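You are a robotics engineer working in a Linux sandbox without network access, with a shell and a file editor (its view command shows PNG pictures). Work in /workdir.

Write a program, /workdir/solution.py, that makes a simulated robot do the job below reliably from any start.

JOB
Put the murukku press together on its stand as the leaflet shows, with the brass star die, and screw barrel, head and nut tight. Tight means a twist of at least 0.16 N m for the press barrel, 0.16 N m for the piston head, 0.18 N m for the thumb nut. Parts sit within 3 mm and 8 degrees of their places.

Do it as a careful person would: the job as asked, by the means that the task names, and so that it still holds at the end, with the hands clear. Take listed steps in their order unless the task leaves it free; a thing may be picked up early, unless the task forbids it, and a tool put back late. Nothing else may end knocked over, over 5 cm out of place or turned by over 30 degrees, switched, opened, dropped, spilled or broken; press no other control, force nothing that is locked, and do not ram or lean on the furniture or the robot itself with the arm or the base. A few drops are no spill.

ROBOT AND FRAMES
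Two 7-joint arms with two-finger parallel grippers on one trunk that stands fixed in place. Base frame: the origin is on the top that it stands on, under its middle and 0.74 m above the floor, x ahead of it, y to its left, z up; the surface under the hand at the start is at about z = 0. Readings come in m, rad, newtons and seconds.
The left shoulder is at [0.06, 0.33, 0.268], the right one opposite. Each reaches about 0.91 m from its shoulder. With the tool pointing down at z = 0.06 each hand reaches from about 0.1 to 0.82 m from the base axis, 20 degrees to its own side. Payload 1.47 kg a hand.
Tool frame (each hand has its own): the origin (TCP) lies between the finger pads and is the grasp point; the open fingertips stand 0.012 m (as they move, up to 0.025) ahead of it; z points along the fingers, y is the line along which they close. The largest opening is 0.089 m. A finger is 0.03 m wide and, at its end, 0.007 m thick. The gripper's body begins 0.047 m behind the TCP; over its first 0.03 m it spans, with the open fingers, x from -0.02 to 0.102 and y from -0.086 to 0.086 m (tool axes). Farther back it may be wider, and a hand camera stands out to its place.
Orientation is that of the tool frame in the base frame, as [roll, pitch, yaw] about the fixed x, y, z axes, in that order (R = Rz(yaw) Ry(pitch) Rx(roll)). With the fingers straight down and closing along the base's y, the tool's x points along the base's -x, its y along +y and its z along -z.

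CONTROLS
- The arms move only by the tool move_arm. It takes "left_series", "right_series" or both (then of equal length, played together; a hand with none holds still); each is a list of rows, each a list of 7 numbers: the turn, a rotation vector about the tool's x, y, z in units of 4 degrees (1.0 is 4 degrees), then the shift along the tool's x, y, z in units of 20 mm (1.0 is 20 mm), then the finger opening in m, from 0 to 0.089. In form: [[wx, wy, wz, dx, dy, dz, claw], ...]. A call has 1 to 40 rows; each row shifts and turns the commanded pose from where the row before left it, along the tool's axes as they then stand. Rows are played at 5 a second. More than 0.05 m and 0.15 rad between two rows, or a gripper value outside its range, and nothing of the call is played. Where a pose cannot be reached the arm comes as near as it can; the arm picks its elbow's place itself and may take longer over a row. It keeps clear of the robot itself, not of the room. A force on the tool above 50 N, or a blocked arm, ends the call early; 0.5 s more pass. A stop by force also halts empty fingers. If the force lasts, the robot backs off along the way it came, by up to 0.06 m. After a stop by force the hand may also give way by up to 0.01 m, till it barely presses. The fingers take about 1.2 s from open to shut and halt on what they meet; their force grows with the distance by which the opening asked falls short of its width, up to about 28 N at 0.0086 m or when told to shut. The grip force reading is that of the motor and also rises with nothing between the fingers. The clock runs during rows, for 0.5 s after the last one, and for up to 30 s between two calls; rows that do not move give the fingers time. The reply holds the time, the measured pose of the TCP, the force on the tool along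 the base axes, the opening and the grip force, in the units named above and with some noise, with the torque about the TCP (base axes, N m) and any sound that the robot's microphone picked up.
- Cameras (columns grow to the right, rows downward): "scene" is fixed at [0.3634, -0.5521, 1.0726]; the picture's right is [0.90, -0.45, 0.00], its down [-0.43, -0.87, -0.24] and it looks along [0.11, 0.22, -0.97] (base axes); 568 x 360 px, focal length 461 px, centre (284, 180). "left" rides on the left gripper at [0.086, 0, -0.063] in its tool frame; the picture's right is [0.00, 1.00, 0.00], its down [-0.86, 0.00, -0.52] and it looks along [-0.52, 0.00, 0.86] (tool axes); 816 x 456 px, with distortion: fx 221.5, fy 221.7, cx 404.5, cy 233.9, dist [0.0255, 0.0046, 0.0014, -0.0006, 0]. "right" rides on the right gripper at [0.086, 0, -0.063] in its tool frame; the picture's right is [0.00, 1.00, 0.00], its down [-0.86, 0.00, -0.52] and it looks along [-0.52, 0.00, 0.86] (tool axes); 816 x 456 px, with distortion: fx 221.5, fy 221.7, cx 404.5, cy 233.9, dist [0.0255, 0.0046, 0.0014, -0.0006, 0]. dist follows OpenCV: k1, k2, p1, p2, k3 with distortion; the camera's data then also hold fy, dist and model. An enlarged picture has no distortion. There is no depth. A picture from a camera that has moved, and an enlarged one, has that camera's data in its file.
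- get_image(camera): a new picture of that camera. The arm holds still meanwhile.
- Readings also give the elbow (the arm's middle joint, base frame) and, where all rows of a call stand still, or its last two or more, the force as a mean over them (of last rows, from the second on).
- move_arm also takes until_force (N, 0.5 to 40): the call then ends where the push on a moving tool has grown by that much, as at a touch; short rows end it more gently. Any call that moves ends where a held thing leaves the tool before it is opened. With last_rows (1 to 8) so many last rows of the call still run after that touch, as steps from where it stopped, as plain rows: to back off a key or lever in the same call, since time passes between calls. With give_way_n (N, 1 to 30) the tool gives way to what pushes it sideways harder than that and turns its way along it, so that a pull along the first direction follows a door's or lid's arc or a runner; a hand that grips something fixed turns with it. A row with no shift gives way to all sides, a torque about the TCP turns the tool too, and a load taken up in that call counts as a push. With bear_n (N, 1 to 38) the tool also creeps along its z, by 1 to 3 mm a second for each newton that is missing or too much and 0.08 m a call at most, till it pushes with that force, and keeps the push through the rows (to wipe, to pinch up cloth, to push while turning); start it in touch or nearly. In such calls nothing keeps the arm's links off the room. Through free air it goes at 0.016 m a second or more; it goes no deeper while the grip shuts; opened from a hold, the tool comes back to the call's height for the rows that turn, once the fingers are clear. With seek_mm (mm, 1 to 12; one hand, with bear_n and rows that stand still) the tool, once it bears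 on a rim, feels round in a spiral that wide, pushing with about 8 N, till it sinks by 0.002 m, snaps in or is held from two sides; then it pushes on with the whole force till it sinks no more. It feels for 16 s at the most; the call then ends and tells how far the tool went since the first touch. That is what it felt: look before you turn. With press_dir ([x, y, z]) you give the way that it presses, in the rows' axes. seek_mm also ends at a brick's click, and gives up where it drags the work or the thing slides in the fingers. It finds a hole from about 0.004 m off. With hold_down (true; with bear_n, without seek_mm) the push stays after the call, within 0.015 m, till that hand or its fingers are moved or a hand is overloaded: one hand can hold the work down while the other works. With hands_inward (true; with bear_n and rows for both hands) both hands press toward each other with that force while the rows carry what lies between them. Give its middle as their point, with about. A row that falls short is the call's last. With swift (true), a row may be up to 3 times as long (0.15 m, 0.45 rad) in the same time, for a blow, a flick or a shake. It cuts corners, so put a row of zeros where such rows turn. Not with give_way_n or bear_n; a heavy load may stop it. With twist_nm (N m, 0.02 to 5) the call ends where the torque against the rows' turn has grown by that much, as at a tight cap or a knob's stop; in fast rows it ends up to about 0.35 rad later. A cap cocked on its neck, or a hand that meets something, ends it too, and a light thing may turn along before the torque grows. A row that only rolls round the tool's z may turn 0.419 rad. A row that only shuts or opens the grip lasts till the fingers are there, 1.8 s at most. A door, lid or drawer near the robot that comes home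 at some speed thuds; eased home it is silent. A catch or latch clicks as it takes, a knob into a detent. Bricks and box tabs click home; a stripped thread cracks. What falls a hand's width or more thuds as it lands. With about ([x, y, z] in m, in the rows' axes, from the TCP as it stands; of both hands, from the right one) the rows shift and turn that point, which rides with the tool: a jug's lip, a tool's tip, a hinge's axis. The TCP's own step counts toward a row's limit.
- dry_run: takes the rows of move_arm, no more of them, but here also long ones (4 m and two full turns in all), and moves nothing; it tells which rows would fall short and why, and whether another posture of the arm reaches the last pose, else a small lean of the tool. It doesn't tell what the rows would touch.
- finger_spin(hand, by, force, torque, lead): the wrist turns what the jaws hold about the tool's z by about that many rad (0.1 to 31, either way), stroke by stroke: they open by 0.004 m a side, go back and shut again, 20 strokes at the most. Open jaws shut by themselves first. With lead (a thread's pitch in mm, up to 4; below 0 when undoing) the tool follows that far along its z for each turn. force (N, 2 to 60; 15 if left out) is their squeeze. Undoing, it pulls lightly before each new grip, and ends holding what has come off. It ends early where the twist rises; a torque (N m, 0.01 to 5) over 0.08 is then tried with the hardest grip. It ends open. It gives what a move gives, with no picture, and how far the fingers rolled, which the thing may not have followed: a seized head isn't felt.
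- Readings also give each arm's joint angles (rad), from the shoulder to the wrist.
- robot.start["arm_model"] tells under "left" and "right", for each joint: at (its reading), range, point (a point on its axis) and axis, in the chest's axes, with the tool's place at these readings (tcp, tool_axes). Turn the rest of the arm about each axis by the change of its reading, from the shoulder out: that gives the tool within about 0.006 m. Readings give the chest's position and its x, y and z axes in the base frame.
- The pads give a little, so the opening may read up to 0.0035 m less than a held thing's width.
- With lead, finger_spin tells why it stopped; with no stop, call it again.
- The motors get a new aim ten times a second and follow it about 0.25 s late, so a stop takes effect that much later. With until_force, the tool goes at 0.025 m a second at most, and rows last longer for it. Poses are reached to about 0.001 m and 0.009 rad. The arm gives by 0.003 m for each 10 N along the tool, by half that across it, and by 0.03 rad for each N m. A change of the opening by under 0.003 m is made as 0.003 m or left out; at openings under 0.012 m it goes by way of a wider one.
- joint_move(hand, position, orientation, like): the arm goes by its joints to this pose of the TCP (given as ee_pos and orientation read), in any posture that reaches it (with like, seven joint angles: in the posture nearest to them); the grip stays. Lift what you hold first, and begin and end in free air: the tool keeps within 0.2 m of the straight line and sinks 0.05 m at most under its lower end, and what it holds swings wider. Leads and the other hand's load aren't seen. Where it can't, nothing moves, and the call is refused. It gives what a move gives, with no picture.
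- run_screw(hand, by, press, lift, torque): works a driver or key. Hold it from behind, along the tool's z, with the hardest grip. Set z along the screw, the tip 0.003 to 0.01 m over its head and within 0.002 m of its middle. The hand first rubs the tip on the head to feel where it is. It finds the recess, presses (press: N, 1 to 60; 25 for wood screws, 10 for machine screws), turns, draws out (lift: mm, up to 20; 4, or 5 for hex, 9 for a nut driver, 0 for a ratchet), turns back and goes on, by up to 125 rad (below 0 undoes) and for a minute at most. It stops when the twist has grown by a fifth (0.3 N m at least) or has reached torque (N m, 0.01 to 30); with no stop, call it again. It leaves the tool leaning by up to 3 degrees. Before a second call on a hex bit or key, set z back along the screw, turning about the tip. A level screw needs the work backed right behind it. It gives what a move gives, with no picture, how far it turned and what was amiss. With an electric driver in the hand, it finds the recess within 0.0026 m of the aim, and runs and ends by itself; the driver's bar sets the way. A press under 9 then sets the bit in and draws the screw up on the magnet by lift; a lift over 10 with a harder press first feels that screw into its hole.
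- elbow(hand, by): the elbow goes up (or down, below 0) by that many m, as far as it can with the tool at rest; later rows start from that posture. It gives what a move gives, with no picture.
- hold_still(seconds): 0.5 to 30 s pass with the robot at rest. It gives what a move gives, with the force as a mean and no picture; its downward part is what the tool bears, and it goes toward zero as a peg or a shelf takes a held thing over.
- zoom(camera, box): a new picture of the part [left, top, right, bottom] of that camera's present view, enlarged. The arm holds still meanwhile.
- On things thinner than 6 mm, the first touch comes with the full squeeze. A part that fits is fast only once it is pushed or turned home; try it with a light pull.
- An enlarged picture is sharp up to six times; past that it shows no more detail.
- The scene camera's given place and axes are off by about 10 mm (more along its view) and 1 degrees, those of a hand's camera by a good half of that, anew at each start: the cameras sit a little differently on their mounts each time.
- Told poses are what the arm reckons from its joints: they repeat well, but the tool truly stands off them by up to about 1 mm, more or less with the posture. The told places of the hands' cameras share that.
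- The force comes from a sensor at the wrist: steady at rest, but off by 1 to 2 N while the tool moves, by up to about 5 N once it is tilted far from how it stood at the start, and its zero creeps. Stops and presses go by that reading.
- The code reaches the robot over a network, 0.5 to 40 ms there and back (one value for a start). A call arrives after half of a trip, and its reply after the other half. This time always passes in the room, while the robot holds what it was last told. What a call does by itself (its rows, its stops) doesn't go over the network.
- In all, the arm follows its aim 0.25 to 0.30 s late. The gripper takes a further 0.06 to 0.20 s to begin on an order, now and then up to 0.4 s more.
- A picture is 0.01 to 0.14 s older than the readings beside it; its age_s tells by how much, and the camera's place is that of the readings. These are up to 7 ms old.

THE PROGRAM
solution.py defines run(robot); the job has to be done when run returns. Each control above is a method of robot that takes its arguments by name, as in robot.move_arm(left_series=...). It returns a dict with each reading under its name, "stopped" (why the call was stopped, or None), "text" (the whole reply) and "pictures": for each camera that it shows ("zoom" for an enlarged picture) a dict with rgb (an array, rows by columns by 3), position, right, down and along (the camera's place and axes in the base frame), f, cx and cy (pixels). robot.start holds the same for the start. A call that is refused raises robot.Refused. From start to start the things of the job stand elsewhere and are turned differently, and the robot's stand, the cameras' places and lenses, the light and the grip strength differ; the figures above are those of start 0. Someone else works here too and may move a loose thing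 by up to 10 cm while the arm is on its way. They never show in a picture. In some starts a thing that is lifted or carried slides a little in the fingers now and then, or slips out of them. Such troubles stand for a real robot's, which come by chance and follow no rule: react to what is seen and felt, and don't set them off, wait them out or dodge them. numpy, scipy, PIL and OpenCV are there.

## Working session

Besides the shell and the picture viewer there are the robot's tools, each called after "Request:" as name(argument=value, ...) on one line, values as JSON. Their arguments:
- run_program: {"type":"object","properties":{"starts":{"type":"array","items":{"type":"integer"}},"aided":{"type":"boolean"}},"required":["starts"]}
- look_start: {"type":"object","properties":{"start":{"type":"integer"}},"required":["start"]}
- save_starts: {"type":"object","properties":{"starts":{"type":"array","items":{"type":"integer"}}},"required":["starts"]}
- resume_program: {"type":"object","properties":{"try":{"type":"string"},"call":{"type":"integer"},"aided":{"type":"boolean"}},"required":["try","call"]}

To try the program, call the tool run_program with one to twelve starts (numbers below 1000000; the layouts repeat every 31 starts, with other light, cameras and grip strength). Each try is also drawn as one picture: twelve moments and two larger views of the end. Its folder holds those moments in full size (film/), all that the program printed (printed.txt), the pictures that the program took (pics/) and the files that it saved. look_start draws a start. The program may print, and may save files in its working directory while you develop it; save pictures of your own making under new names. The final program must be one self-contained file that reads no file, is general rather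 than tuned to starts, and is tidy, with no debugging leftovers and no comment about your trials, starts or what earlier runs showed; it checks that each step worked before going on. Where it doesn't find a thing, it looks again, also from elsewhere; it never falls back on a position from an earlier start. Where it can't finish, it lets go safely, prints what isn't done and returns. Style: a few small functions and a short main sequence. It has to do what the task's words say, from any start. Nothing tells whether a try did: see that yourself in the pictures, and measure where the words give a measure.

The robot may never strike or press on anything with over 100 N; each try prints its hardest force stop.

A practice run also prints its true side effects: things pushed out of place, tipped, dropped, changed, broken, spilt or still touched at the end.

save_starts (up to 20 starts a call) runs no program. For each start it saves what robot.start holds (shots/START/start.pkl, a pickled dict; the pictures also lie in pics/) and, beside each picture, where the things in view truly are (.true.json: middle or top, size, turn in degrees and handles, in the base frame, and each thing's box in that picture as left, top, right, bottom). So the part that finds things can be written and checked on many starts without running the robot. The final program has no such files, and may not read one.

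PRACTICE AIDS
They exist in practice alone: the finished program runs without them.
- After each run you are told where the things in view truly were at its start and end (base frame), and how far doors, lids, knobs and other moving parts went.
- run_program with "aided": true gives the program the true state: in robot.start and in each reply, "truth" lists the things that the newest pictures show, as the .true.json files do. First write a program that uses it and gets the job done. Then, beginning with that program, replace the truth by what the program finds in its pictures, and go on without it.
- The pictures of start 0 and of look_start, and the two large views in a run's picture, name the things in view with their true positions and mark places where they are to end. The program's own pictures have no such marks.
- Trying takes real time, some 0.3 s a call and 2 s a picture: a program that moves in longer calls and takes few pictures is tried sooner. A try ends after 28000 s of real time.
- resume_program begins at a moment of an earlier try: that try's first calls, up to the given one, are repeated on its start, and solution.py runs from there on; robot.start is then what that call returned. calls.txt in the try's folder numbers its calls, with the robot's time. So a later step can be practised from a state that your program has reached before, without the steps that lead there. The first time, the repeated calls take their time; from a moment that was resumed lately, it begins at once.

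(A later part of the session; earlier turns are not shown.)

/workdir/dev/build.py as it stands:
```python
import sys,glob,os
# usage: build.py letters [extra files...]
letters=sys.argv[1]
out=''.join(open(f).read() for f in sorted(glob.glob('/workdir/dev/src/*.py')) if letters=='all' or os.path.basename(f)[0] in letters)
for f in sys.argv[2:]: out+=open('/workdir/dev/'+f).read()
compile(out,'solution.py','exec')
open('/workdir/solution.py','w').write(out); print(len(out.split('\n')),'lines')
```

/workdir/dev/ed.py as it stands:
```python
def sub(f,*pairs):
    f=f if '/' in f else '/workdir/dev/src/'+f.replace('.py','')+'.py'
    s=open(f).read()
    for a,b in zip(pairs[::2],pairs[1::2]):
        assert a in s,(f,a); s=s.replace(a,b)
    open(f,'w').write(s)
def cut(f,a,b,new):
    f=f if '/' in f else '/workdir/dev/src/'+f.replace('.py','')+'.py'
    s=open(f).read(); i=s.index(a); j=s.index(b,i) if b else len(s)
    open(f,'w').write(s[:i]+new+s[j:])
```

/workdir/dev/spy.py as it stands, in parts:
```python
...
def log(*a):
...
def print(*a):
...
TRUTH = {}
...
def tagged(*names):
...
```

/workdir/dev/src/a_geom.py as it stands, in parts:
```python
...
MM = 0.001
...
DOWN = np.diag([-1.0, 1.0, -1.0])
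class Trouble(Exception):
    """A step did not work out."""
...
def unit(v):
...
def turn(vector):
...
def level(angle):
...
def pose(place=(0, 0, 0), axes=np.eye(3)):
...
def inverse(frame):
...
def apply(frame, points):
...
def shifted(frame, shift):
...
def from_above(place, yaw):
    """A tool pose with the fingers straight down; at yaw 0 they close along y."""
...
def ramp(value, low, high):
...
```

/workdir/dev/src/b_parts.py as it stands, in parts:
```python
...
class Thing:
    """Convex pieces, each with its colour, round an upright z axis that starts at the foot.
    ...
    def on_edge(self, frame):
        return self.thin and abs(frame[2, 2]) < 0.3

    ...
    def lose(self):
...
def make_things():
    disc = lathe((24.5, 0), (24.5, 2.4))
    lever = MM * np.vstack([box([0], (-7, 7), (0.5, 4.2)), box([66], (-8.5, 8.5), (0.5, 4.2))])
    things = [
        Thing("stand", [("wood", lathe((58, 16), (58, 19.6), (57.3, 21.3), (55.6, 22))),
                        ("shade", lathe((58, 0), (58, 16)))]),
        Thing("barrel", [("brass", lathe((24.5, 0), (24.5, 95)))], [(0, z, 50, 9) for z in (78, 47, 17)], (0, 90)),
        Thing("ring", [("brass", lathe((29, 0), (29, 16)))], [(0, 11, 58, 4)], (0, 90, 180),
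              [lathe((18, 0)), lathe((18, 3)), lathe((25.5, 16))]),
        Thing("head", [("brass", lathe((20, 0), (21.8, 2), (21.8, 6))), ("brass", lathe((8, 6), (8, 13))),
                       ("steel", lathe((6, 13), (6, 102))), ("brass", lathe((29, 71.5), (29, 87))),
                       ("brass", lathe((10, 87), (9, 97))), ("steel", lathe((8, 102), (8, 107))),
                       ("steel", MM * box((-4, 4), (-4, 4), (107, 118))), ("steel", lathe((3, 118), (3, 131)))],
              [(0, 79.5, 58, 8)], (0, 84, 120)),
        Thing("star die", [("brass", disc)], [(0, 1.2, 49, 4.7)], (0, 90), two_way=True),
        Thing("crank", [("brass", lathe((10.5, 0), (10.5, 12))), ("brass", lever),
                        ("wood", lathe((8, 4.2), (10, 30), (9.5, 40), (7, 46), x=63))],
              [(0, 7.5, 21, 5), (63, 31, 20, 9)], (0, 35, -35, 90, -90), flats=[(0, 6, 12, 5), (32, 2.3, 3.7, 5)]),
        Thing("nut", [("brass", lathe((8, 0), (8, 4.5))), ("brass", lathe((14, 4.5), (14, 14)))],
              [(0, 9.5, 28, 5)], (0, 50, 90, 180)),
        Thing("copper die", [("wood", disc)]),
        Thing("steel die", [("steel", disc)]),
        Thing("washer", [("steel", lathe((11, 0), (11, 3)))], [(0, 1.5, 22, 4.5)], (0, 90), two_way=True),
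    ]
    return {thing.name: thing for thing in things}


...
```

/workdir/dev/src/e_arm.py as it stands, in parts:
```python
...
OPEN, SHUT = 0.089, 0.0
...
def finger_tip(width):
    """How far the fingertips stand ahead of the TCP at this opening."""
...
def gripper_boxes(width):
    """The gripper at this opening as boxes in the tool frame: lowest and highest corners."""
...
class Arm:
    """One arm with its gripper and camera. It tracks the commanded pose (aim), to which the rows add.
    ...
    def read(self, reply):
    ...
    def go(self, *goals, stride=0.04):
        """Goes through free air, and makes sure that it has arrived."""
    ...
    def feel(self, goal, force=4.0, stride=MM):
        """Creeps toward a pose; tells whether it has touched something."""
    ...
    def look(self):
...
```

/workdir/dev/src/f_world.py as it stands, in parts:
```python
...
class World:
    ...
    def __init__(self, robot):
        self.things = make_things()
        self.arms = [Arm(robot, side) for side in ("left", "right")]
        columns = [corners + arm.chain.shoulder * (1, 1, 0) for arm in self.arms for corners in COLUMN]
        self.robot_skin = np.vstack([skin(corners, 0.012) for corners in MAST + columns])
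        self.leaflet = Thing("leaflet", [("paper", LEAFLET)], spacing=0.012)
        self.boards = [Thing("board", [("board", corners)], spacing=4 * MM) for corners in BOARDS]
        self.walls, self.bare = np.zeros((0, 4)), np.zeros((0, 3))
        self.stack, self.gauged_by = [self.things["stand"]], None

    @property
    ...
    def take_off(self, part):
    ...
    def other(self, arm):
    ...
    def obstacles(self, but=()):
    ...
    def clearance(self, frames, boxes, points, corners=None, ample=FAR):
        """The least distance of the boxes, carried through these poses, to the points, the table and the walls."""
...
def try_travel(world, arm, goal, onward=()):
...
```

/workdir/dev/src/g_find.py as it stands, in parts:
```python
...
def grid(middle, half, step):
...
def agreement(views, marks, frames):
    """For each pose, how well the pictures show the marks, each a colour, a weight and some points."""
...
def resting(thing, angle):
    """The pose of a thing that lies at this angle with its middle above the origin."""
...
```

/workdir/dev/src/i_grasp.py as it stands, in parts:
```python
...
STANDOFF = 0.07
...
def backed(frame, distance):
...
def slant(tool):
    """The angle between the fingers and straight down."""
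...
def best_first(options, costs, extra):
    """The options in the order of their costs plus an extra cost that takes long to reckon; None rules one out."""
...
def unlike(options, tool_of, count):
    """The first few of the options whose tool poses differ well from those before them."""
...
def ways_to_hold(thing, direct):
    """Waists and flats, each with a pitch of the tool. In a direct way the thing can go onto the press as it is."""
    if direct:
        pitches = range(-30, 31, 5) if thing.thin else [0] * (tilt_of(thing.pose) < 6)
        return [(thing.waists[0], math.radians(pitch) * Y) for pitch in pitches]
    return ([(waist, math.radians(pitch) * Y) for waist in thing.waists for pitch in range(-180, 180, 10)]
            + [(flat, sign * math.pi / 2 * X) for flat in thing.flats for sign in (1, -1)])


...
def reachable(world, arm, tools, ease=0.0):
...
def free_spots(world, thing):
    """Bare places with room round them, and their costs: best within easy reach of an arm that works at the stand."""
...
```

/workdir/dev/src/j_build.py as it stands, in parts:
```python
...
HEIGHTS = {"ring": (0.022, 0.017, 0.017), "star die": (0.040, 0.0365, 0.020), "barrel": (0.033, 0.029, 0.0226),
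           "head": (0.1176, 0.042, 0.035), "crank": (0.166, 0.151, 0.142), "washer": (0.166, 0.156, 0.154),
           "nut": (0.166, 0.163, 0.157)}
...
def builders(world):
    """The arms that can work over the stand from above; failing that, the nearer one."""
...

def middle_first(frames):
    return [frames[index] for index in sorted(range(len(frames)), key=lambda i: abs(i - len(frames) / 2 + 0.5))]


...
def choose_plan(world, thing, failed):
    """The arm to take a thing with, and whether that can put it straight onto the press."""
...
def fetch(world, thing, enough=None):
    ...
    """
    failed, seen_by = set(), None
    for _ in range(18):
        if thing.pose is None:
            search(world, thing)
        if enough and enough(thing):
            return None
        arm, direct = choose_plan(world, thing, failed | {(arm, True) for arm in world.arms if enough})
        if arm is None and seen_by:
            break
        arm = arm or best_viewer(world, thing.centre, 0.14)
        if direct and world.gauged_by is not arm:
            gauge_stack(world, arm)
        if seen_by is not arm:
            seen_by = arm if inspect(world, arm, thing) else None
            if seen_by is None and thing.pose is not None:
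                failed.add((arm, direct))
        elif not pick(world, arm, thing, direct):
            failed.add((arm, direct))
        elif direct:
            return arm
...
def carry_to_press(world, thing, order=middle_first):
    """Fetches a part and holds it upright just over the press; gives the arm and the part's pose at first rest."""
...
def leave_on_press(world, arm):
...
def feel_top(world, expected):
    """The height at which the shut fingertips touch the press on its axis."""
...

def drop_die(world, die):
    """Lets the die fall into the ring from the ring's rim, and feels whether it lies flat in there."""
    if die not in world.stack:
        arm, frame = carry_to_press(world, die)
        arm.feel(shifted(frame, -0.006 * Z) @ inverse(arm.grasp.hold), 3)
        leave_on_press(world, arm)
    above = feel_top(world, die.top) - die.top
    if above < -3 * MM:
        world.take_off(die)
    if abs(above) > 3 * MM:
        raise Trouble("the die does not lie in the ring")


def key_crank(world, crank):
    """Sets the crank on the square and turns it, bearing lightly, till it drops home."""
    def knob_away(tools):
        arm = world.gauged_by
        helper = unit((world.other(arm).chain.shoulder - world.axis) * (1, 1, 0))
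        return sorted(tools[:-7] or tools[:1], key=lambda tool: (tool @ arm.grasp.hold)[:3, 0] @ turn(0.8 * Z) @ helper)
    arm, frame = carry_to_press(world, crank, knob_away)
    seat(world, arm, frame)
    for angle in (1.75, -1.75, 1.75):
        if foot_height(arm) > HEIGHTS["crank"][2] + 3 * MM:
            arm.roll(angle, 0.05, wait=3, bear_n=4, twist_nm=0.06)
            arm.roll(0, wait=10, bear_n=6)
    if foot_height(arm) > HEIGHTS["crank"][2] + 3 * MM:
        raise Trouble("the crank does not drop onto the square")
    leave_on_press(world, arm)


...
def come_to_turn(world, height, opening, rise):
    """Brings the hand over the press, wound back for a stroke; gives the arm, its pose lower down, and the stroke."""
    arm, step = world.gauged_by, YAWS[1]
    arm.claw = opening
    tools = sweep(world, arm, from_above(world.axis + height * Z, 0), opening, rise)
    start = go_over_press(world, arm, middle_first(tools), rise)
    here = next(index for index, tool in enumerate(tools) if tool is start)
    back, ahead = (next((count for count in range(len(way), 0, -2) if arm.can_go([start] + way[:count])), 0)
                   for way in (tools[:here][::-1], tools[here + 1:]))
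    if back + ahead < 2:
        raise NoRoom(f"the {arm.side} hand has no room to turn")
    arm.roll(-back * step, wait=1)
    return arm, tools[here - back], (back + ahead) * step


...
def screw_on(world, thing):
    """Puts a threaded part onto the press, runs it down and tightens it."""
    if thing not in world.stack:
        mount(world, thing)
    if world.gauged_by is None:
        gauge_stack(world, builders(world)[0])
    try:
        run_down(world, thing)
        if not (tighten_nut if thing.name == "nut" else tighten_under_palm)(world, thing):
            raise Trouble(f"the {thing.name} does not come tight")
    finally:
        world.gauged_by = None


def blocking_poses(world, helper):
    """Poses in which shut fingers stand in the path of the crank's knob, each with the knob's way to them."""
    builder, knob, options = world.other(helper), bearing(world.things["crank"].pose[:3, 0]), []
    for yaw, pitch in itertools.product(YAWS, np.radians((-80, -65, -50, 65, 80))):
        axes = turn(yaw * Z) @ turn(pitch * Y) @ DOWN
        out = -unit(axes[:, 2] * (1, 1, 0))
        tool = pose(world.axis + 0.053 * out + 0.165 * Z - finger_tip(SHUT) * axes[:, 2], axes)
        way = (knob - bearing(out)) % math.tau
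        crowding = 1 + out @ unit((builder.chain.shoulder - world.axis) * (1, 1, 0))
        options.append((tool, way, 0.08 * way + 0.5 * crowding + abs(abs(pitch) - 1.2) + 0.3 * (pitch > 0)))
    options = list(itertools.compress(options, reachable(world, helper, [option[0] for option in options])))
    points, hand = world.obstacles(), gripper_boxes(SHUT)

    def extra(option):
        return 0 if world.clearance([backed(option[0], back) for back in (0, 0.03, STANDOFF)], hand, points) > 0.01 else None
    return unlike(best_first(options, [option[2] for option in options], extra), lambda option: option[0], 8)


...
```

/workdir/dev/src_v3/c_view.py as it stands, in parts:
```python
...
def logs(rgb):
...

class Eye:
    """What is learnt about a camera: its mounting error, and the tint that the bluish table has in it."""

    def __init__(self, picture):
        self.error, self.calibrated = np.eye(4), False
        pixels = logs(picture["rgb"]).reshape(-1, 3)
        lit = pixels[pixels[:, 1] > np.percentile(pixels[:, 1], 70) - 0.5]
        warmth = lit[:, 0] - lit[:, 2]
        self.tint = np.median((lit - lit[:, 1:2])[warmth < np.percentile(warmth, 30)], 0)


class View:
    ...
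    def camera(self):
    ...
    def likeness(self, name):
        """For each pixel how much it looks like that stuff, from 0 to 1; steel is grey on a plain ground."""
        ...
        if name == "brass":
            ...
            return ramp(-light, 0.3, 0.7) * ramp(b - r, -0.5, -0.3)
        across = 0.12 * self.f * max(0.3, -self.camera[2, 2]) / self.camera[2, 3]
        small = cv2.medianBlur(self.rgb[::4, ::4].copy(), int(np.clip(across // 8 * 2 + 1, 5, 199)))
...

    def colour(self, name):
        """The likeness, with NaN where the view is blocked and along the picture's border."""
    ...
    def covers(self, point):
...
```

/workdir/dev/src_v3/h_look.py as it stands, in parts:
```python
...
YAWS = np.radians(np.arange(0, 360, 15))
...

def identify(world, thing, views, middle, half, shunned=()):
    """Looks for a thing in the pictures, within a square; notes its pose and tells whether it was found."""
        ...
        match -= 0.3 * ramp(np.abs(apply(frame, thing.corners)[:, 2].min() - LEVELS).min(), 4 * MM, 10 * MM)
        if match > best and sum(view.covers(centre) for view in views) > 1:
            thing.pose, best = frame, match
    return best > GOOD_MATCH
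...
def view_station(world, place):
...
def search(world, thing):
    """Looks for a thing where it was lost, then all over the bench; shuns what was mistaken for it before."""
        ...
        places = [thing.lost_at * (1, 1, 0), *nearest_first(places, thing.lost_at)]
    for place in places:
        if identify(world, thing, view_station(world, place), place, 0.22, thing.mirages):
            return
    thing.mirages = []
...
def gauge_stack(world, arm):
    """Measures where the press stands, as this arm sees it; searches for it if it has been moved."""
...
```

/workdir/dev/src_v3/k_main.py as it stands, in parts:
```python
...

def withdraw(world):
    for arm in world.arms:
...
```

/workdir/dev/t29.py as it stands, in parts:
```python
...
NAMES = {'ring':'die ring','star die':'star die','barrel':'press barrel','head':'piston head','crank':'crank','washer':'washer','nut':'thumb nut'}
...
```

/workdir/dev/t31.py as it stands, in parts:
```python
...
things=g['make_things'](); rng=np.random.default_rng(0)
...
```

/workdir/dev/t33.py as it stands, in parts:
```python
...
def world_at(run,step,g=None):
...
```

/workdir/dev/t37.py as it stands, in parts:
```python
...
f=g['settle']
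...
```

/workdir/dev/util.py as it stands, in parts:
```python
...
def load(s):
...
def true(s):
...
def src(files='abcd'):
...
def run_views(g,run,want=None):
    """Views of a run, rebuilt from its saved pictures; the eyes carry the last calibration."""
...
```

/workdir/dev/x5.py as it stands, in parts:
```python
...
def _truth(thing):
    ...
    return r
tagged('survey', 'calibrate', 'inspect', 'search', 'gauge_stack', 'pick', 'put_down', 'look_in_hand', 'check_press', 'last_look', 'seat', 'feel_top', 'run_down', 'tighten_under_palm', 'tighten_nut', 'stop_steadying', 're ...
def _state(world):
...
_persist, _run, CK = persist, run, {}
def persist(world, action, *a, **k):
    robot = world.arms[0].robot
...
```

```bash
cd /workdir && cat > dev/t38.py <<'E'
from t33 import *
g,w,r=world_at('035_start11',5); G=type('G',(),g)
S,eyes=run_views(g,'035_start11',lambda sh: sh['n'] in (794,803,806,756,759,760) and sh['kind']=='zoom')
def steel(self):
    plain=G.logs(self.rgb); r,g_,b=np.moveaxis(plain-self.eye.tint,-1,0)
    across=0.034*self.f/self.camera[2,3]
    k=cv2.getStructuringElement(cv2.MORPH_ELLIPSE,(int(across/4)|1,)*2)
    def rise(im):
        small=cv2.resize(im,None,fx=.25,fy=.25,interpolation=cv2.INTER_AREA)
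        return np.maximum(im-cv2.resize(cv2.dilate(cv2.morphologyEx(small,cv2.MORPH_OPEN,k),np.ones((3,3))),im.shape[::-1]),0)
    return G.ramp(rise(np.float32(g_))+3*rise(np.float32(r-b)),0.18,0.68)*G.ramp(b-r,-0.65,-0.45)
ims=[]
for sh in S:
    if 'view' in sh:
        v=sh['view']; ims+=[v.rgb,np.uint8(255*np.nan_to_num(v.colour('steel'))),np.uint8(255*steel(v)*v.seen)]
grid(ims[:12],3,'o.png',1700)
E
cd dev; python t38.py
```

```text
(no output)
```

View /workdir/dev/o.png

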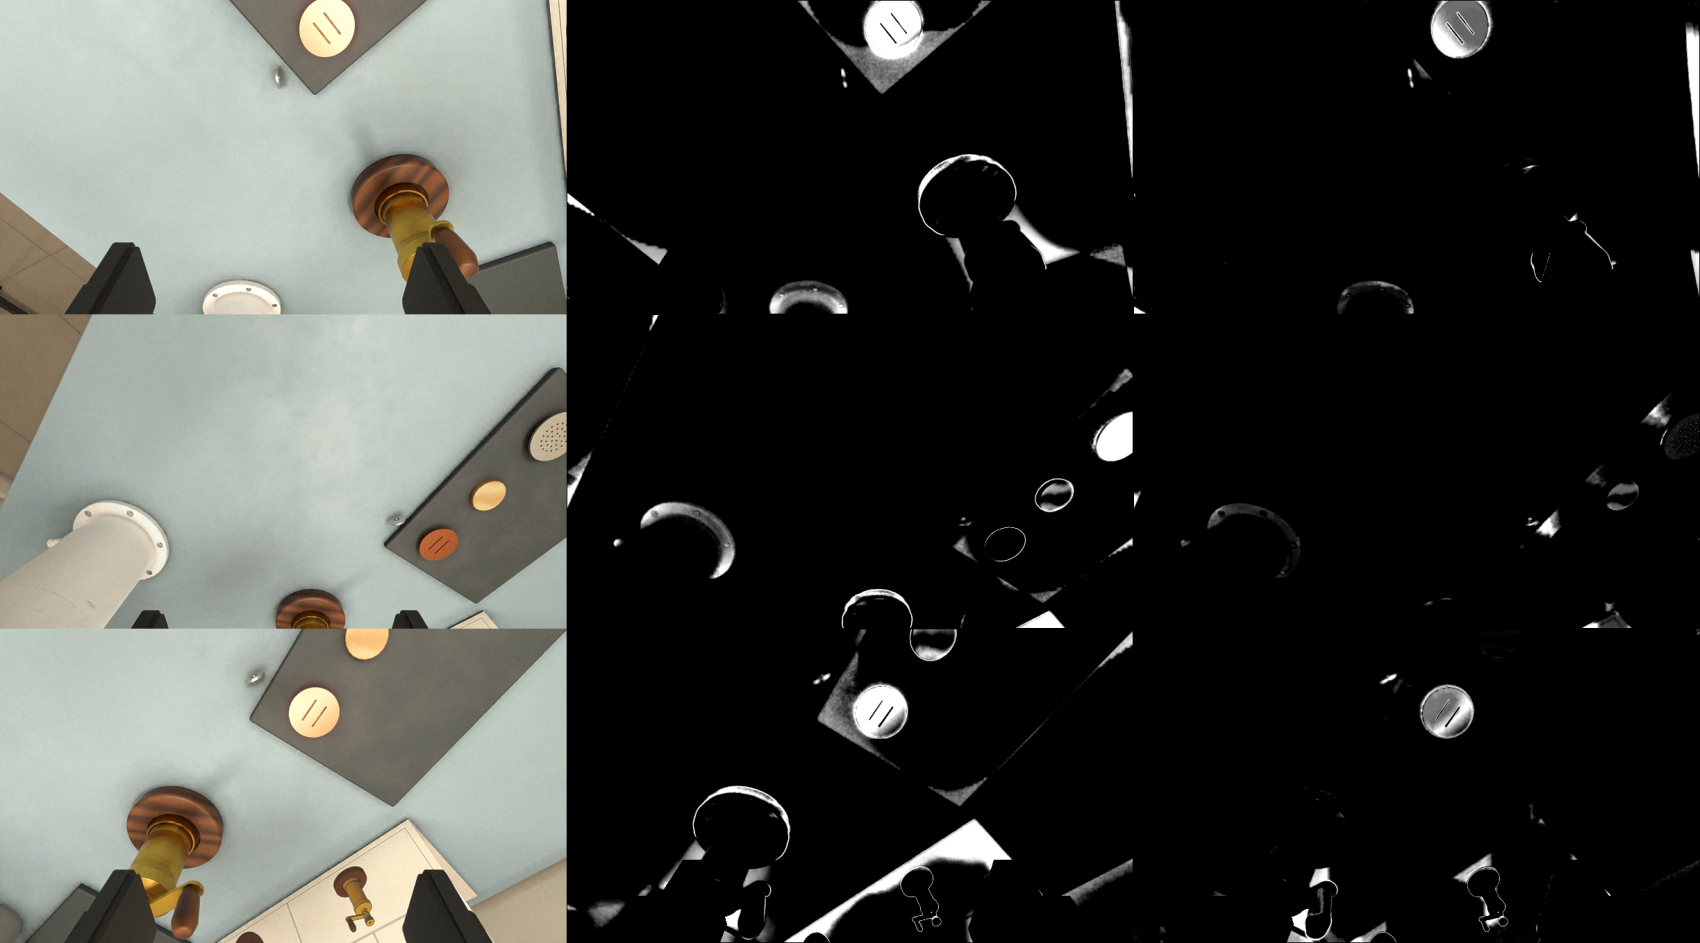

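```bash
cd /workdir && python - <<'E'
import sys; sys.path.insert(0,'dev')
from ed import *
cut('c_view','        across = 0.12 * self.f','    def colour','''        size = {"steel": 0.04, "dull steel": 0.09}[name] * self.f / self.camera[2, 3]
        return ramp(standing_out(g, size) + 3 * standing_out(r - b, size), 0.18, 0.68) * ramp(b - r, -0.65, -0.45)

''')
sub('c_view','''class Eye:''','''def standing_out(image, size):
    """How far the spots that are smaller than this size rise above the ground round them."""
    small = cv2.resize(np.float32(image), None, fx=min(1, 21 / size), fy=min(1, 21 / size), interpolation=cv2.INTER_AREA)
    ground = cv2.morphologyEx(small, cv2.MORPH_OPEN, cv2.getStructuringElement(cv2.MORPH_ELLIPSE, (21, 21)))
    return np.maximum(image - cv2.resize(cv2.dilate(ground, None), image.shape[::-1]), 0)


class Eye:''')
sub('b_parts','Thing("steel die", [("steel", disc)])','Thing("steel die", [("dull steel", disc)])')
E
cat > dev/t39.py <<'E'
"""Survey identification on saved runs."""
from t33 import *
g=src('abcdefghijk'); G=type('G',(),g)
for d in sys.argv[1:]:
    rn=os.path.basename(d)
    try: _,w,r=world_at(rn,-1,g)
    except Exception as e: print(rn,'skip'); continue
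    S,eyes=run_views(g,rn,lambda sh: sh['tag']=='survey' and sh['kind']=='zoom'); V=[sh['view'] for sh in S if 'view' in sh]
    T=[sh for sh in S if sh['tag'].startswith(('survey','calib'))][-1]['truth']; T=dict(true(int(rn.split('start')[1])),**[sh for sh in S if sh['tag']=='survey'][-1]['truth'])
    mid=G.apply(w.leaflet.pose,-0.26*G.Y); out=[]
    for n in ('steel die','washer'): w.things[n].pose=None
    for n in ('steel die','washer'):
        th=w.things[n]; best=[]; f=g['settle']
        def st(*a): r=f(*a); best.append((r[1],G.apply(r[0],th.middle))); return r
        g['settle']=st; ok=G.identify(w,th,V,mid,0.7); g['settle']=f; c=np.array(T[NAMES[n]]['centre']) if NAMES[n] in T else np.zeros(3)
        good=max([m for m,p in best if np.linalg.norm(p-c)<0.008]+[0]); bad=max([m for m,p in best if np.linalg.norm(p-c)>0.02]+[0])
        out.append('%s %s err %s good %.2f bad %.2f'%(n[:2],ok,ok and '%.1f'%(1e3*np.linalg.norm(th.centre-c)),good,bad))
    print(rn,' | '.join(out),flush=True)
E
cd dev; (python t37.py | grep -v '^  ' > m0.txt; cd ..; python dev/t31.py washer >> dev/m0.txt) & cd /workdir/dev; python t39.py ../runs/03[25]_start*; wait; cat m0.txt
```

```text
032_start0 st True err 1.5 good 0.82 bad 0.00 | wa True err 0.8 good 1.02 bad 0.00
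032_start1 st True err 2.4 good 1.02 bad 0.00 | wa True err 1.1 good 1.03 bad 0.70
032_start11 st True err 0.8 good 0.96 bad 0.00 | wa True err 1.4 good 1.04 bad 0.00
032_start13 st True err 1.1 good 0.79 bad 0.00 | wa True err 0.6 good 1.04 bad 0.00
032_start18 st True err 0.6 good 0.83 bad 0.00 | wa True err 1.1 good 0.89 bad 0.00
032_start4 st True err 0.9 good 1.00 bad 0.00 | wa True err 1.5 good 1.04 bad 0.00
032_start6 st True err 1.6 good 0.90 bad 0.00 | wa True err 0.7 good 1.06 bad 0.00
032_start8 st True err 1.3 good 0.75 bad 0.00 | wa True err 2.4 good 0.98 bad 0.00
035_start1 st True err 1.8 good 1.04 bad 0.46 | wa True err 0.7 good 0.94 bad 0.59
035_start11 st True err 0.7 good 0.95 bad 0.00 | wa True err 0.8 good 1.07 bad 0.00
035_start12 st True err 3.1 good 0.77 bad 0.00 | wa True err 1.5 good 0.96 bad 0.00
035_start20 st True err 1.3 good 1.01 bad 0.00 | wa True err 2.3 good 0.88 bad 0.70
035_start23 st True err 0.2 good 0.87 bad 0.30 | wa True err 0.8 good 0.92 bad 0.70
035_start4 st True err 0.8 good 1.04 bad 0.00 | wa True err 1.1 good 1.04 bad 0.00
035_start5 st True err 1.6 good 0.88 bad 0.00 | wa True err 2.1 good 0.93 bad 0.00
035_start8 st True err 1.1 good 0.73 bad 0.00 | wa True err 2.2 good 1.04 bad 0.00
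794 search washer True True (array([0.4383, 0.366 , 0.011 ]), 90.0) 0.9 s
800 search washer True True (array([0.4378, 0.3652, 0.011 ]), 90.0) 0.5 s
806 search washer True True (array([0.4384, 0.3662, 0.011 ]), 90.0) 1.6 s
812 inspect washer False True (array([0.544 , 0.1285, 0.023 ]), 90.0) 0.3 s
819 search washer False True (array([0.74  , 0.0642, 0.011 ]), 90.0) 1.0 s
826 inspect washer False False False 0.3 s
833 search washer True True (array([0.4405, 0.3671, 0.011 ]), 90.0) 0.7 s
839 search washer True True (array([0.5357, 0.1144, 0.011 ]), 90.0) 2.1 s
846 search washer False False False 0.5 s
853 search washer False True (array([0.5254, 0.4142, 0.011 ]), 90.0) 0.5 s
859 search washer False True (array([0.3046, 0.2301, 0.011 ]), 90.0) 1.1 s
865 search washer True True (array([0.4384, 0.3653, 0.011 ]), 90.0) 1.1 s
872 search washer False True (array([0.735, 0.789, 0.032]), 90.0) 0.6 s
879 search washer False False False 1.5 s
885 search washer False True (array([-0.0249,  0.4078,  0.023 ]), 90.0) 1.3 s
893 search washer False True (array([ 0.4212, -0.2163,  0.032 ]), 90.0) 0.7 s
washer 35 xy rms 1.13 max 2.26  match mean 1.09 min 0.99 []
```

```bash
cd /workdir/dev && cat > t40.py <<'E'
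from t33 import *
g,w,r=world_at('035_start11',5); G=type('G',(),g)
P=np.array([0.439,0.367,0.01])
S,eyes=run_views(g,'035_start11',lambda sh: 789<sh['n']<900 and sh['kind']=='zoom')
V=[sh for sh in S if 'view' in sh]; th=w.things['washer']
f=g['best_place']; L=[]
def st(*a):
    r=f(*a); L.append((r[1],r[0][:3,3],[G.agreement([v],a[1],r[0][None])[0]*2 for v in a[0]])); return r
g['best_place']=st; pts=w.obstacles(but=[th])
for a,b in zip(V[::2],V[1::2]):
    th.pose=None; L.clear(); G.identify(w,th,[a['view'],b['view']],a['args'][0],0.22 if 'search' in a['tag'] else 0.06); seen=[]
    for s,p,per in L:
        if s>0.4 and all(np.linalg.norm(p-q)>0.01 for q in seen):
            seen.append(p); print(a['n'],'TRUE' if np.linalg.norm(p-P)<.008 else '    ','%.2f'%s,p.round(3),np.round(per,2),'room %.3f'%G.cKDTree(pts[pts[:,2]>p[2]-0.009,:2]).query(p[:2])[0], 'leaf %.3f'%G.cKDTree(G.apply(w.leaflet.pose,w.leaflet.skin)[:,:2]).query(p[:2])[0])
E
python t40.py
```

```text
794 TRUE 0.77 [0.438 0.366 0.011] [0.79 0.75] room 0.016 leaf 0.252
794      0.74 [0.523 0.117 0.023] [0.9  0.58] room 0.021 leaf 0.015
800 TRUE 0.79 [0.438 0.365 0.011] [0.81 0.77] room 0.016 leaf 0.252
800      0.52 [0.45  0.353 0.011] [0.52 0.51] room 0.001 leaf 0.235
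806 TRUE 0.62 [0.438 0.366 0.011] [0.84 0.4 ] room 0.016 leaf 0.253
806      0.58 [0.536 0.113 0.011] [0.64 0.51] room 0.004 leaf 0.003
812      0.68 [0.544 0.128 0.023] [0.63 0.74] room 0.019 leaf 0.010
812      0.72 [0.537 0.116 0.011] [0.59 0.85] room 0.004 leaf 0.002
819      0.45 [0.74  0.064 0.011] [0.9  0.01] room 0.001 leaf 0.001
819      0.45 [0.732 0.077 0.032] [0.88 0.02] room 0.003 leaf 0.003
826      0.47 [0.565 0.146 0.011] [0.93] room 0.007 leaf 0.007
826      0.44 [0.572 0.16  0.032] [0.87] room 0.028 leaf 0.017
833 TRUE 0.59 [0.441 0.367 0.011] [0.87 0.32] room 0.014 leaf 0.252
833      0.44 [0.558 0.393 0.032] [0.87] room 0.057 leaf 0.211
839      0.54 [0.45  0.354 0.011] [0.53 0.54] room 0.001 leaf 0.236
839      0.55 [0.536 0.114 0.011] [0.54 0.55] room 0.005 leaf 0.003
853      0.70 [0.525 0.414 0.011] [0.54 0.86] room 0.005 leaf 0.242
853      0.58 [0.539 0.387 0.023] [0.3  0.87] room 0.043 leaf 0.212
859      0.69 [0.305 0.23  0.011] [0.57 0.81] room 0.001 leaf 0.245
859      0.68 [0.311 0.223 0.023] [0.63 0.73] room 0.001 leaf 0.235
865 TRUE 0.85 [0.438 0.365 0.011] [0.77 0.93] room 0.015 leaf 0.252
872      0.46 [0.735 0.789 0.032] [0.   0.92] room 0.328 leaf 0.608
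879      0.49 [0.523 0.399 0.023] [0.99] room 0.045 leaf 0.230
879      0.49 [0.551 0.4   0.023] [0.98] room 0.053 leaf 0.220
885      0.56 [-0.025  0.408  0.023] [0.16 0.97] room 0.025 leaf 0.600
885      0.50 [0.112 0.035 0.032] [1.] room 0.028 leaf 0.240
893      0.48 [ 0.114 -0.166  0.032] [0.96] room 0.083 leaf 0.212
893      0.43 [ 0.421 -0.216  0.032] [0.   0.86] room 0.004 leaf 0.004
```

```bash
cd /workdir && python - <<'E'
import sys; sys.path.insert(0,'dev')
from ed import *
sub('h_look','''def identify(world''','''def stands_free(world, disc, frame):
    """Whether a disc on edge has open ground under it; the edges of other things shine much like its rim."""
    points, middle = world.obstacles(but=[disc]), apply(frame, disc.middle)
    ground = points[np.linalg.norm((points - middle)[:, :2], axis=1) < 0.012, 2].max(initial=0)
    return abs(middle[2] - disc.radius - ground) < 4 * MM


def identify(world''')
sub('h_look','''        if match > best and sum(view.covers(centre) for view in views) > 1:
''','''        match -= 0.3 * (thing.on_edge(frame) and not stands_free(world, thing, frame))
        if match > best and sum(view.covers(centre) for view in views) > 1:
''')
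sub('i_grasp','''    if direct:
        pitches''','''    if thing.on_edge(thing.pose):
        return []
    if direct:
        pitches''')
open('dev/src/i_grasp.py','a').write('''

def shoves(world, thing):
    """Strokes of shut fingertips that push a part toward open table: the first pose, the way, and the cost."""
    body, points = apply(thing.pose, thing.skin), world.obstacles(but=[thing])
    low, spots = body[:, 2].min(), cKDTree([spot for spot, _ in free_spots(world, thing)])
    above, height = cKDTree(points[points[:, 2] > low + 2 * MM]), low + min(0.3 * (thing.top - low), 0.012)
    for heading in YAWS[::2]:
        ahead = level(heading)
        rooms = [above.query(body + way * ahead)[0].min() for way in (0, 0.015, 0.03, 0.045)]
        if min(rooms) > min(rooms[0] - MM, 4 * MM):
            rolling = (1 - abs(thing.pose[2, 2])) * (1 - abs(thing.pose[:3, 2] @ ahead))
            cost = 20 * spots.query(thing.centre + 0.045 * ahead)[0] + (5 if thing.thin else 1) * rolling
            rear = body[np.argmin(body @ ahead)] - thing.centre
            for yaw, pitch, back in itertools.product(YAWS[::2], (-0.9, -0.45, 0, 0.45, 0.9), (0.013, 0.025)):
                axes, place = turn(yaw * Z) @ turn(pitch * Y) @ DOWN, thing.centre * (1, 1, 0) + (rear @ ahead - back) * ahead
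                edge = axes @ (-0.015 * np.sign(pitch), 0, finger_tip(SHUT))
                yield pose(place + height * Z - edge, axes), (back + 0.035) * ahead, cost + pitch ** 2 + 20 * back


def push_along(world, arm, start, way):
    """Sets the shut fingertips down at a pose and pushes along a way; tells whether the arm got there."""
    arm.claw = SHUT
    if not try_travel(world, arm, backed(start, STANDOFF), [start, shifted(start, way)]):
        return False
    arm.feel(shifted(start, 0.008 * Z), 3, 3 * MM) or arm.feel(start, 2, 0.5 * MM)
    arm.feel(shifted(arm.aim, way), 6, 2 * MM)
    arm.go(shifted(arm.aim, -3 * MM * unit(way)), backed(arm.aim, STANDOFF), stride=0.015)
    return True


def shove(world, thing):
    """Pushes away a part that the fingers cannot get round; a disc that stands on edge topples."""
    strokes, hand = list(shoves(world, thing)), gripper_boxes(SHUT)
    points, others = world.obstacles(), world.obstacles(but=[thing])
    options = [(arm, *stroke) for arm in world.arms if strokes
               for stroke in itertools.compress(strokes, reachable(world, arm, [stroke[0] for stroke in strokes]))]

    def extra(option):
        start, way = shifted(option[1], 3 * MM * Z), option[2]
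        room = min(world.clearance([backed(start, back) for back in (0, 0.03, STANDOFF)], hand, points, ample=3 * MM),
                   world.clearance([shifted(start, way / count) for count in (1, 1.5, 3)], hand, others, ample=3 * MM))
        return 0.3 * option[0].waiting if room > 2.5 * MM else None
    for arm, start, way, _ in unlike(best_first(options, [option[3] for option in options], extra), lambda option: option[1], 8):
        if push_along(world, arm, start, way):
            thing.mirages.append(thing.centre)
            thing.lose()
            return
    raise Trouble(f"the {thing.name} is out of reach")
''')
sub('j_build','''        if arm is None and seen_by:
            break
''','''        if arm is None and seen_by:
            shove(world, thing)
            failed, seen_by = set(), None
            continue
''')
cut('j_build','def drop_die','def key_crank','''def coax_die(world, heading):
    """Pushes a die that lies on the ring's rim toward the middle."""
    rim = world.things["ring"].top + 0.7 * MM + finger_tip(SHUT)
    for yaw in (heading + math.pi / 2, heading - math.pi / 2):
        if push_along(world, world.gauged_by, from_above(world.axis + rim * Z - 0.062 * level(heading), yaw), 0.03 * level(heading)):
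            break


def drop_die(world, die):
    """Lets the die fall into the ring from the ring's rim, and feels whether it lies flat in there."""
    home = HEIGHTS[die.name][2]
    if die.pose is None and die.lost_at is not None and np.linalg.norm((die.lost_at - world.axis)[:2]) < 0.07:
        die.pose = pose(world.axis + home * Z)
        world.stack.append(die)
    if die not in world.stack:
        arm, frame = carry_to_press(world, die)
        arm.feel(shifted(frame, -0.006 * Z) @ inverse(arm.grasp.hold), 3)
        leave_on_press(world, arm)
    for heading in np.radians((0, 180, 90, 270, 45, 225)):
        above = feel_top(world, die.top) - die.top
        if abs(above) < 3 * MM:
            return
        if above < 0:
            break
        coax_die(world, heading)
    world.take_off(die)
    search(world, die)
    raise Trouble("the die does not lie in the ring")


''')
E
sed -n '/^def feel_top/,/^def coax/p' dev/src/j_build.py | head -5; cat > dev/t41.py <<'E'
from t33 import *
g=src('abcdefghijk'); G=type('G',(),g)
for rn,step,name,p,ang,z in (('035_start11',5,'washer',(0.439,0.367),90,0),('035_start4',5,'washer',(0.216,-0.031),90,0.022),('032_start6',6,'nut',(0.404,-0.214),90,0),('035_start8',4,'crank',(0.826,-0.557),90,0),('035_start5',4,'crank',(0.257,-0.157),90,0)):
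    _,w,r=world_at(rn,step,g); th=w.things[name]; th.pose=G.pose((*p,z),G.turn(-0.6*G.Z))@G.resting(th,ang)
    for a in w.arms: a.go(G.pose(a.posts[0][:3,3],a.aim[:3,:3]))
    def pa(world,arm,start,way,f=g.setdefault('pa0',g['push_along'])):
        ok=f(world,arm,start,way); print('  ',arm.side,start[:3,3],'slant %.0f'%np.degrees(G.slant(start)),way,ok); return ok
    g['push_along']=pa; t0=time.time(); print(rn,name,G.choose_plan(w,th,set()),w.axis,th.pose[:3,2])
    try: G.shove(w,th)
    except G.Trouble as e: print(e)
    print('   %.1f s'%(time.time()-t0))
E
cd dev; python t41.py; python t37.py | grep -v '^  '
```

```text
def feel_top(world, expected):
    """The height at which the shut fingertips touch the press on its axis."""
    arm = world.gauged_by
    arm.claw, tip = SHUT, finger_tip(SHUT)
    tools = sweep(world, arm, from_above(world.axis + (expected + tip) * Z, 0), SHUT, 0.03)
035_start11 washer (None, False) [0.3319 0.1832 0.    ] [-0.5646 -0.8253  0.    ]
   left [0.4299 0.3512 0.0351] slant 26 [0.024  0.0416 0.    ] True
   2.5 s
035_start4 washer (None, False) [0.192  0.0106 0.    ] [-0.5646 -0.8253  0.    ]
   right [ 0.2044 -0.0491  0.0556] slant 52 [0.0416 0.024  0.    ] True
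   4.3 s
032_start6 nut (None, False) [ 0.4848 -0.2315  0.    ] [-0.5646 -0.8253  0.    ]
   left [ 0.4168 -0.1947  0.0369] slant 26 [-0.024  -0.0416  0.    ] True
   5.2 s
035_start8 crank (<Arm object at 0x7fb717d53020>, False) [ 0.4324 -0.3383  0.    ] [-0.5646 -0.8253  0.    ]
   right [ 0.8593 -0.5279  0.0333] slant 52 [-0.0416 -0.024   0.    ] True
   6.1 s
035_start5 crank (<Arm object at 0x7fb717623550>, False) [ 0.2753 -0.0906  0.    ] [-0.5646 -0.8253  0.    ]
   left [ 0.3044 -0.19    0.0333] slant 52 [-0.052  0.03   0.   ] True
   7.5 s
794 search washer True True (array([0.4383, 0.366 , 0.011 ]), 90.0) 1.6 s
800 search washer True True (array([0.4378, 0.3652, 0.011 ]), 90.0) 1.4 s
806 search washer True True (array([0.4384, 0.3662, 0.011 ]), 90.0) 2.6 s
812 inspect washer False False False 0.8 s
819 search washer False False False 1.8 s
826 inspect washer False False False 0.6 s
833 search washer True True (array([0.4405, 0.3671, 0.011 ]), 90.0) 0.7 s
839 search washer True True (array([0.5309, 0.1117, 0.0245]), 33.492511512400036) 1.5 s
846 search washer False False False 0.6 s
853 search washer False True (array([0.5393, 0.3872, 0.023 ]), 90.0) 0.8 s
859 search washer False True (array([0.3071, 0.2221, 0.0225]), 0.0) 1.1 s
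865 search washer True True (array([0.4384, 0.3653, 0.011 ]), 90.0) 0.8 s
872 search washer False False False 0.4 s
879 search washer False False False 0.9 s
885 search washer False False False 0.9 s
893 search washer False False False 0.6 s
```

```bash
cd /workdir && python - <<'E'
import sys; sys.path.insert(0,'dev')
from ed import *
sub('i_grasp','''            thing.mirages.append(thing.centre)
            thing.lose()
            return
''','''            thing.mirages += [thing.centre] * thing.on_edge(thing.pose)
            thing.lose()
            return
''')
sub('b_parts','return self.thin and abs(frame[2, 2]) < 0.3','return bool(self.thin and abs(frame[2, 2]) < 0.3)')
sub('j_build','''def middle_first''','''def builder(world):
    """The arm that has measured where the press stands; if that is in doubt, it is measured anew."""
    if world.gauged_by is None:
        gauge_stack(world, builders(world)[0])
    return world.gauged_by


def middle_first''')
sub('j_build','''    arm = world.gauged_by
    arm.claw, tip = SHUT''','''    arm = builder(world)
    arm.claw, tip = SHUT''')
sub('j_build','push_along(world, world.gauged_by,','push_along(world, builder(world),')
sub('j_build','top + 0.7 * MM + finger_tip','top + 1.2 * MM + finger_tip')
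sub('j_build','arm, step = world.gauged_by, YAWS[1]','arm, step = builder(world), YAWS[1]')
sub('j_build','''    if world.gauged_by is None:
        gauge_stack(world, builders(world)[0])
    try:''','''    try:''')
sub('j_build','''    builder, knob, options = world.other(helper)''','''    turner, knob, options = world.other(helper)''')
sub('j_build','unit((builder.chain.shoulder','unit((turner.chain.shoulder')
sub('f_world','''        self.stack, self.gauged_by = [self.things["stand"]], None
''','''        self.stack, self.gauged_by, self.chance = [self.things["stand"]], None, np.random.default_rng(0)
''')
sub('h_look','''    for place in places:
        if identify(world, thing, view_station(world, place), place, 0.22, thing.mirages):
''','''    for place in places + world.chance.normal(0, 0.02, np.shape(places)) * (1, 1, 0):
        if identify(world, thing, view_station(world, place), place, 0.22, thing.mirages):
''')
cut('k_main','def persist','def withdraw','''def persist(world, action, *arguments, tries=15):
    """Tries an action several times, unless the same keeps going wrong; tells whether it has worked."""
    setbacks = []
    while len(setbacks) < tries and setbacks[-5:] != setbacks[-1:] * 5 or not setbacks:
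        try:
            action(world, *arguments)
            return True
        except Trouble as trouble:
            print(f"Setback: {trouble}.")
            setbacks.append(str(trouble))
            if action is not recover and not persist(world, recover, tries=3):
                break
    return False


''')
sub('k_main','''    while len(setbacks) < tries and setbacks[-5:] != setbacks[-1:] * 5 or not setbacks:''','''    while len(setbacks) < tries and (len(setbacks) < 5 or len(set(setbacks[-5:])) > 1):''')
s=open('dev/x5.py').read()
s=s.replace("tagged('survey',","tagged('shove', 'coax_die', 'survey',")
open('dev/x5.py','w').write(s)
E
cat > dev/x7.py <<'E'

# drops on purpose, to practise the recovery
_rng = np.random.default_rng(int(_time.time() * 1000) % 100000); _DROP = {}; _play, _shut = Arm.play, Arm.shut_on; _N = {}
def shut_on(self, width):
    ok = _shut(self, width); import sys
    f = sys._getframe(1)
    if ok and f.f_code.co_name == 'pick':
        name, direct = f.f_locals['thing'].name, f.f_locals['direct']
        if _N.get(name, 0) < (3 if name in ('washer', 'nut', 'crank', 'star die') else 2) and _rng.uniform() < (0.8 if direct else 0.25):
            _DROP[self.side] = self.now + _rng.uniform(2, 10)
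    return ok
def play(self, rows, **options):
    due = _DROP.get(self.side)
    if due and self.load and not options:
        k = max(0, int((due - self.now - min(30, _time.process_time() - self.cpu)) / 0.2))
        if k < len(rows) and self.now < due + 1:
            del _DROP[self.side]; _N[self.load.name] = _N.get(self.load.name, 0) + 1
            rows = rows[:k] + [r[:6] + [min(OPEN, self.grasp.width + 0.014)] for r in rows[k:k + 3]]
            _play(self, rows); _play(self, [[0.0] * 6 + [rows[-1][6]]] * 3); self.aim = self.pose; self.look()
            r = _play(self, [[0.0] * 6 + [SHUT]])
            log('DROPPED', self.load.name, 'from', self.pose[:3, 3], _truth(self.load), 'stand', TRUTH['press stand']['centre'])
            return dict(r, stopped='the held thing left the tool %d' % self.robot.n)
    if not self.load or options: _DROP.pop(self.side, None) if not self.load and rows[-1][6] > 0 or options else None
    r = _play(self, rows, **options); self.now, self.cpu = r['time'], _time.process_time()
    return r
Arm.play, Arm.shut_on = play, shut_on
E
python dev/build.py all spy.py x5.py x7.py; cd dev; STEPS=2 timeout 300 python t14.py 0
```

```text
2164 lines
0 baR*(40) riR(0) stR(0) t=152 calls 116 pics 28 dry 0/28 cpu 31
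```

Request:
run_program(starts=[7,9,10,14], aided=true)

```text
start 7: the program ran to its end; ended at 1306 s after 665 calls; force stops 0; side effects: press crank was dropped, not set down; picture: runs/036_start7/film.png
truly, at the start (base frame, m): press stand middle [0.424, -0.292, 0.011], turned -128.0 degrees; die ring middle [0.371, -0.07, 0.02], turned 146.0 degrees; star die middle [0.211, -0.079, 0.022], turned -44.0 degrees; crank middle [0.593, -0.463, 0.035], turned -104.0 degrees; washer middle [0.656, -0.532, 0.023], turned -51.0 degrees; press barrel middle [0.212, 0.06, 0.037], turned 47.0 degrees; piston head middle [0.729, -0.413, 0.04], turned -155.0 degrees; thumb nut middle [0.774, -0.586, 0.007], turned 59.0 degrees; murukku press leaflet middle [0.616, -0.087, 0.133], turned -44.0 degrees; ribbon die middle [0.268, -0.134, 0.022], turned -44.0 degrees; die board middle [0.246, -0.043, 0.011], turned -44.0 degrees; sev die middle [0.153, -0.023, 0.022], turned -44.0 degrees; crank board middle [0.66, -0.451, 0.011], turned -51.0 degrees
truly, at the end (base frame, m): press stand middle [0.425, -0.291, 0.011], turned -129.0 degrees; die ring middle [0.425, -0.29, 0.025], turned 70.0 degrees; star die middle [0.425, -0.29, 0.021], turned -119.0 degrees; crank middle [0.442, -0.319, 0.162], turned -59.0 degrees; washer middle [0.468, -0.348, 0.002], turned 103.0 degrees; press barrel middle [0.425, -0.29, 0.07], turned 115.0 degrees; piston head middle [0.425, -0.29, 0.1], turned -59.0 degrees; thumb nut middle [0.774, -0.586, 0.007], turned 59.0 degrees
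Not done: washer on the stud, nut screwed on

start 9: the program ran to its end; ended at 3169 s after 1829 calls; force stops 0; side effects: press crank was dropped, not set down; press head was dropped, not set down; picture: runs/036_start9/film.png
truly, at the start (base frame, m): press stand middle [0.248, -0.073, 0.011], turned -75.0 degrees; die ring middle [0.39, 0.264, 0.02], turned -33.0 degrees; star die middle [0.271, 0.329, 0.022], turned -105.0 degrees; crank middle [0.275, -0.236, 0.035], turned 84.0 degrees; washer middle [0.267, -0.353, 0.023], turned -99.0 degrees; press barrel middle [0.386, 0.402, 0.037], turned -65.0 degrees; piston head middle [0.352, -0.26, 0.04], turned -62.0 degrees; thumb nut middle [0.325, -0.476, 0.007], turned 94.0 degrees; murukku press leaflet middle [0.582, 0.022, 0.133], turned -88.0 degrees; crank board middle [0.33, -0.302, 0.011], turned -99.0 degrees; ribbon die middle [0.251, 0.251, 0.022], turned -105.0 degrees; die board middle [0.319, 0.316, 0.011], turned -105.0 degrees
truly, at the end (base frame, m): press stand middle [0.251, -0.072, 0.011], turned -77.0 degrees; die ring middle [0.251, -0.07, 0.025], turned -126.0 degrees; crank middle [0.283, -0.081, 0.162], turned -18.0 degrees; washer middle [0.251, -0.071, 0.157], turned 72.0 degrees; press barrel middle [0.251, -0.07, 0.07], turned -174.0 degrees; piston head middle [0.251, -0.07, 0.1], turned 162.0 degrees; thumb nut middle [0.325, -0.476, 0.007], turned 94.0 degrees
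Not done: washer on the stud, nut screwed on

start 10: the program ran to its end; ended at 2434 s after 1321 calls; force stops 0; side effects: none; picture: runs/036_start10/film.png
truly, at the start (base frame, m): press stand middle [0.298, -0.096, 0.011], turned 43.0 degrees; die ring middle [0.405, 0.268, 0.02], turned 41.0 degrees; star die middle [0.27, 0.299, 0.022], turned -89.0 degrees; crank middle [0.433, -0.478, 0.03], turned 62.0 degrees; washer middle [0.295, -0.413, 0.023], turned -83.0 degrees; press barrel middle [0.4, 0.38, 0.037], turned -143.0 degrees; piston head middle [0.409, -0.322, 0.04], turned 135.0 degrees; thumb nut middle [0.4, -0.241, 0.019], turned -51.0 degrees; murukku press leaflet middle [0.578, 0.045, 0.133], turned -90.0 degrees; crank board middle [0.343, -0.347, 0.011], turned -83.0 degrees; ribbon die middle [0.272, 0.219, 0.022], turned -89.0 degrees
truly, at the end (base frame, m): press stand middle [0.299, -0.091, 0.011], turned 37.0 degrees; die ring middle [0.298, -0.091, 0.025], turned 99.0 degrees; star die middle [0.298, -0.091, 0.021], turned 35.0 degrees; crank middle [0.305, -0.06, 0.165], turned 79.0 degrees; washer middle [0.298, -0.091, 0.155], turned 135.0 degrees; press barrel middle [0.298, -0.091, 0.07], turned 14.0 degrees; piston head middle [0.298, -0.091, 0.1], turned -9.0 degrees; thumb nut middle [0.298, -0.091, 0.164], turned 74.0 degrees
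The press is put together and tight.

start 14: the program ran to its end; ended at 568 s after 292 calls; force stops 0; side effects: none; picture: runs/036_start14/film.png
truly, at the start (base frame, m): press stand middle [0.2, -0.046, 0.011], turned -175.0 degrees; die ring middle [0.285, 0.203, 0.018], turned -47.0 degrees; star die middle [0.193, 0.331, 0.022], turned -87.0 degrees; crank middle [0.366, -0.402, 0.035], turned 120.0 degrees; washer middle [0.228, -0.364, 0.023], turned -92.0 degrees; press barrel middle [0.3, 0.414, 0.037], turned -124.0 degrees; piston head middle [0.363, -0.229, 0.038], turned 96.0 degrees; thumb nut middle [0.292, -0.432, 0.007], turned -91.0 degrees; murukku press leaflet middle [0.518, 0.097, 0.133], turned -84.0 degrees; crank board middle [0.285, -0.305, 0.011], turned -92.0 degrees; ribbon die middle [0.197, 0.251, 0.022], turned -87.0 degrees; die board middle [0.243, 0.333, 0.011], turned -87.0 degrees
truly, at the end (base frame, m): press stand middle [0.2, -0.046, 0.011], turned -175.0 degrees; die ring middle [0.201, -0.046, 0.025], turned -74.0 degrees; star die middle [0.28, 0.316, 0.013], turned -49.0 degrees; crank middle [0.366, -0.402, 0.035], turned 120.0 degrees; washer middle [0.228, -0.364, 0.023], turned -92.0 degrees; press barrel middle [0.322, 0.071, 0.048], turned -57.0 degrees; piston head middle [0.363, -0.229, 0.038], turned 96.0 degrees; thumb nut middle [0.292, -0.432, 0.007], turned -91.0 degrees
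Not done: star die in the ring, barrel screwed in, head screwed on, crank on the square, washer on the stud, nut screwed on
```

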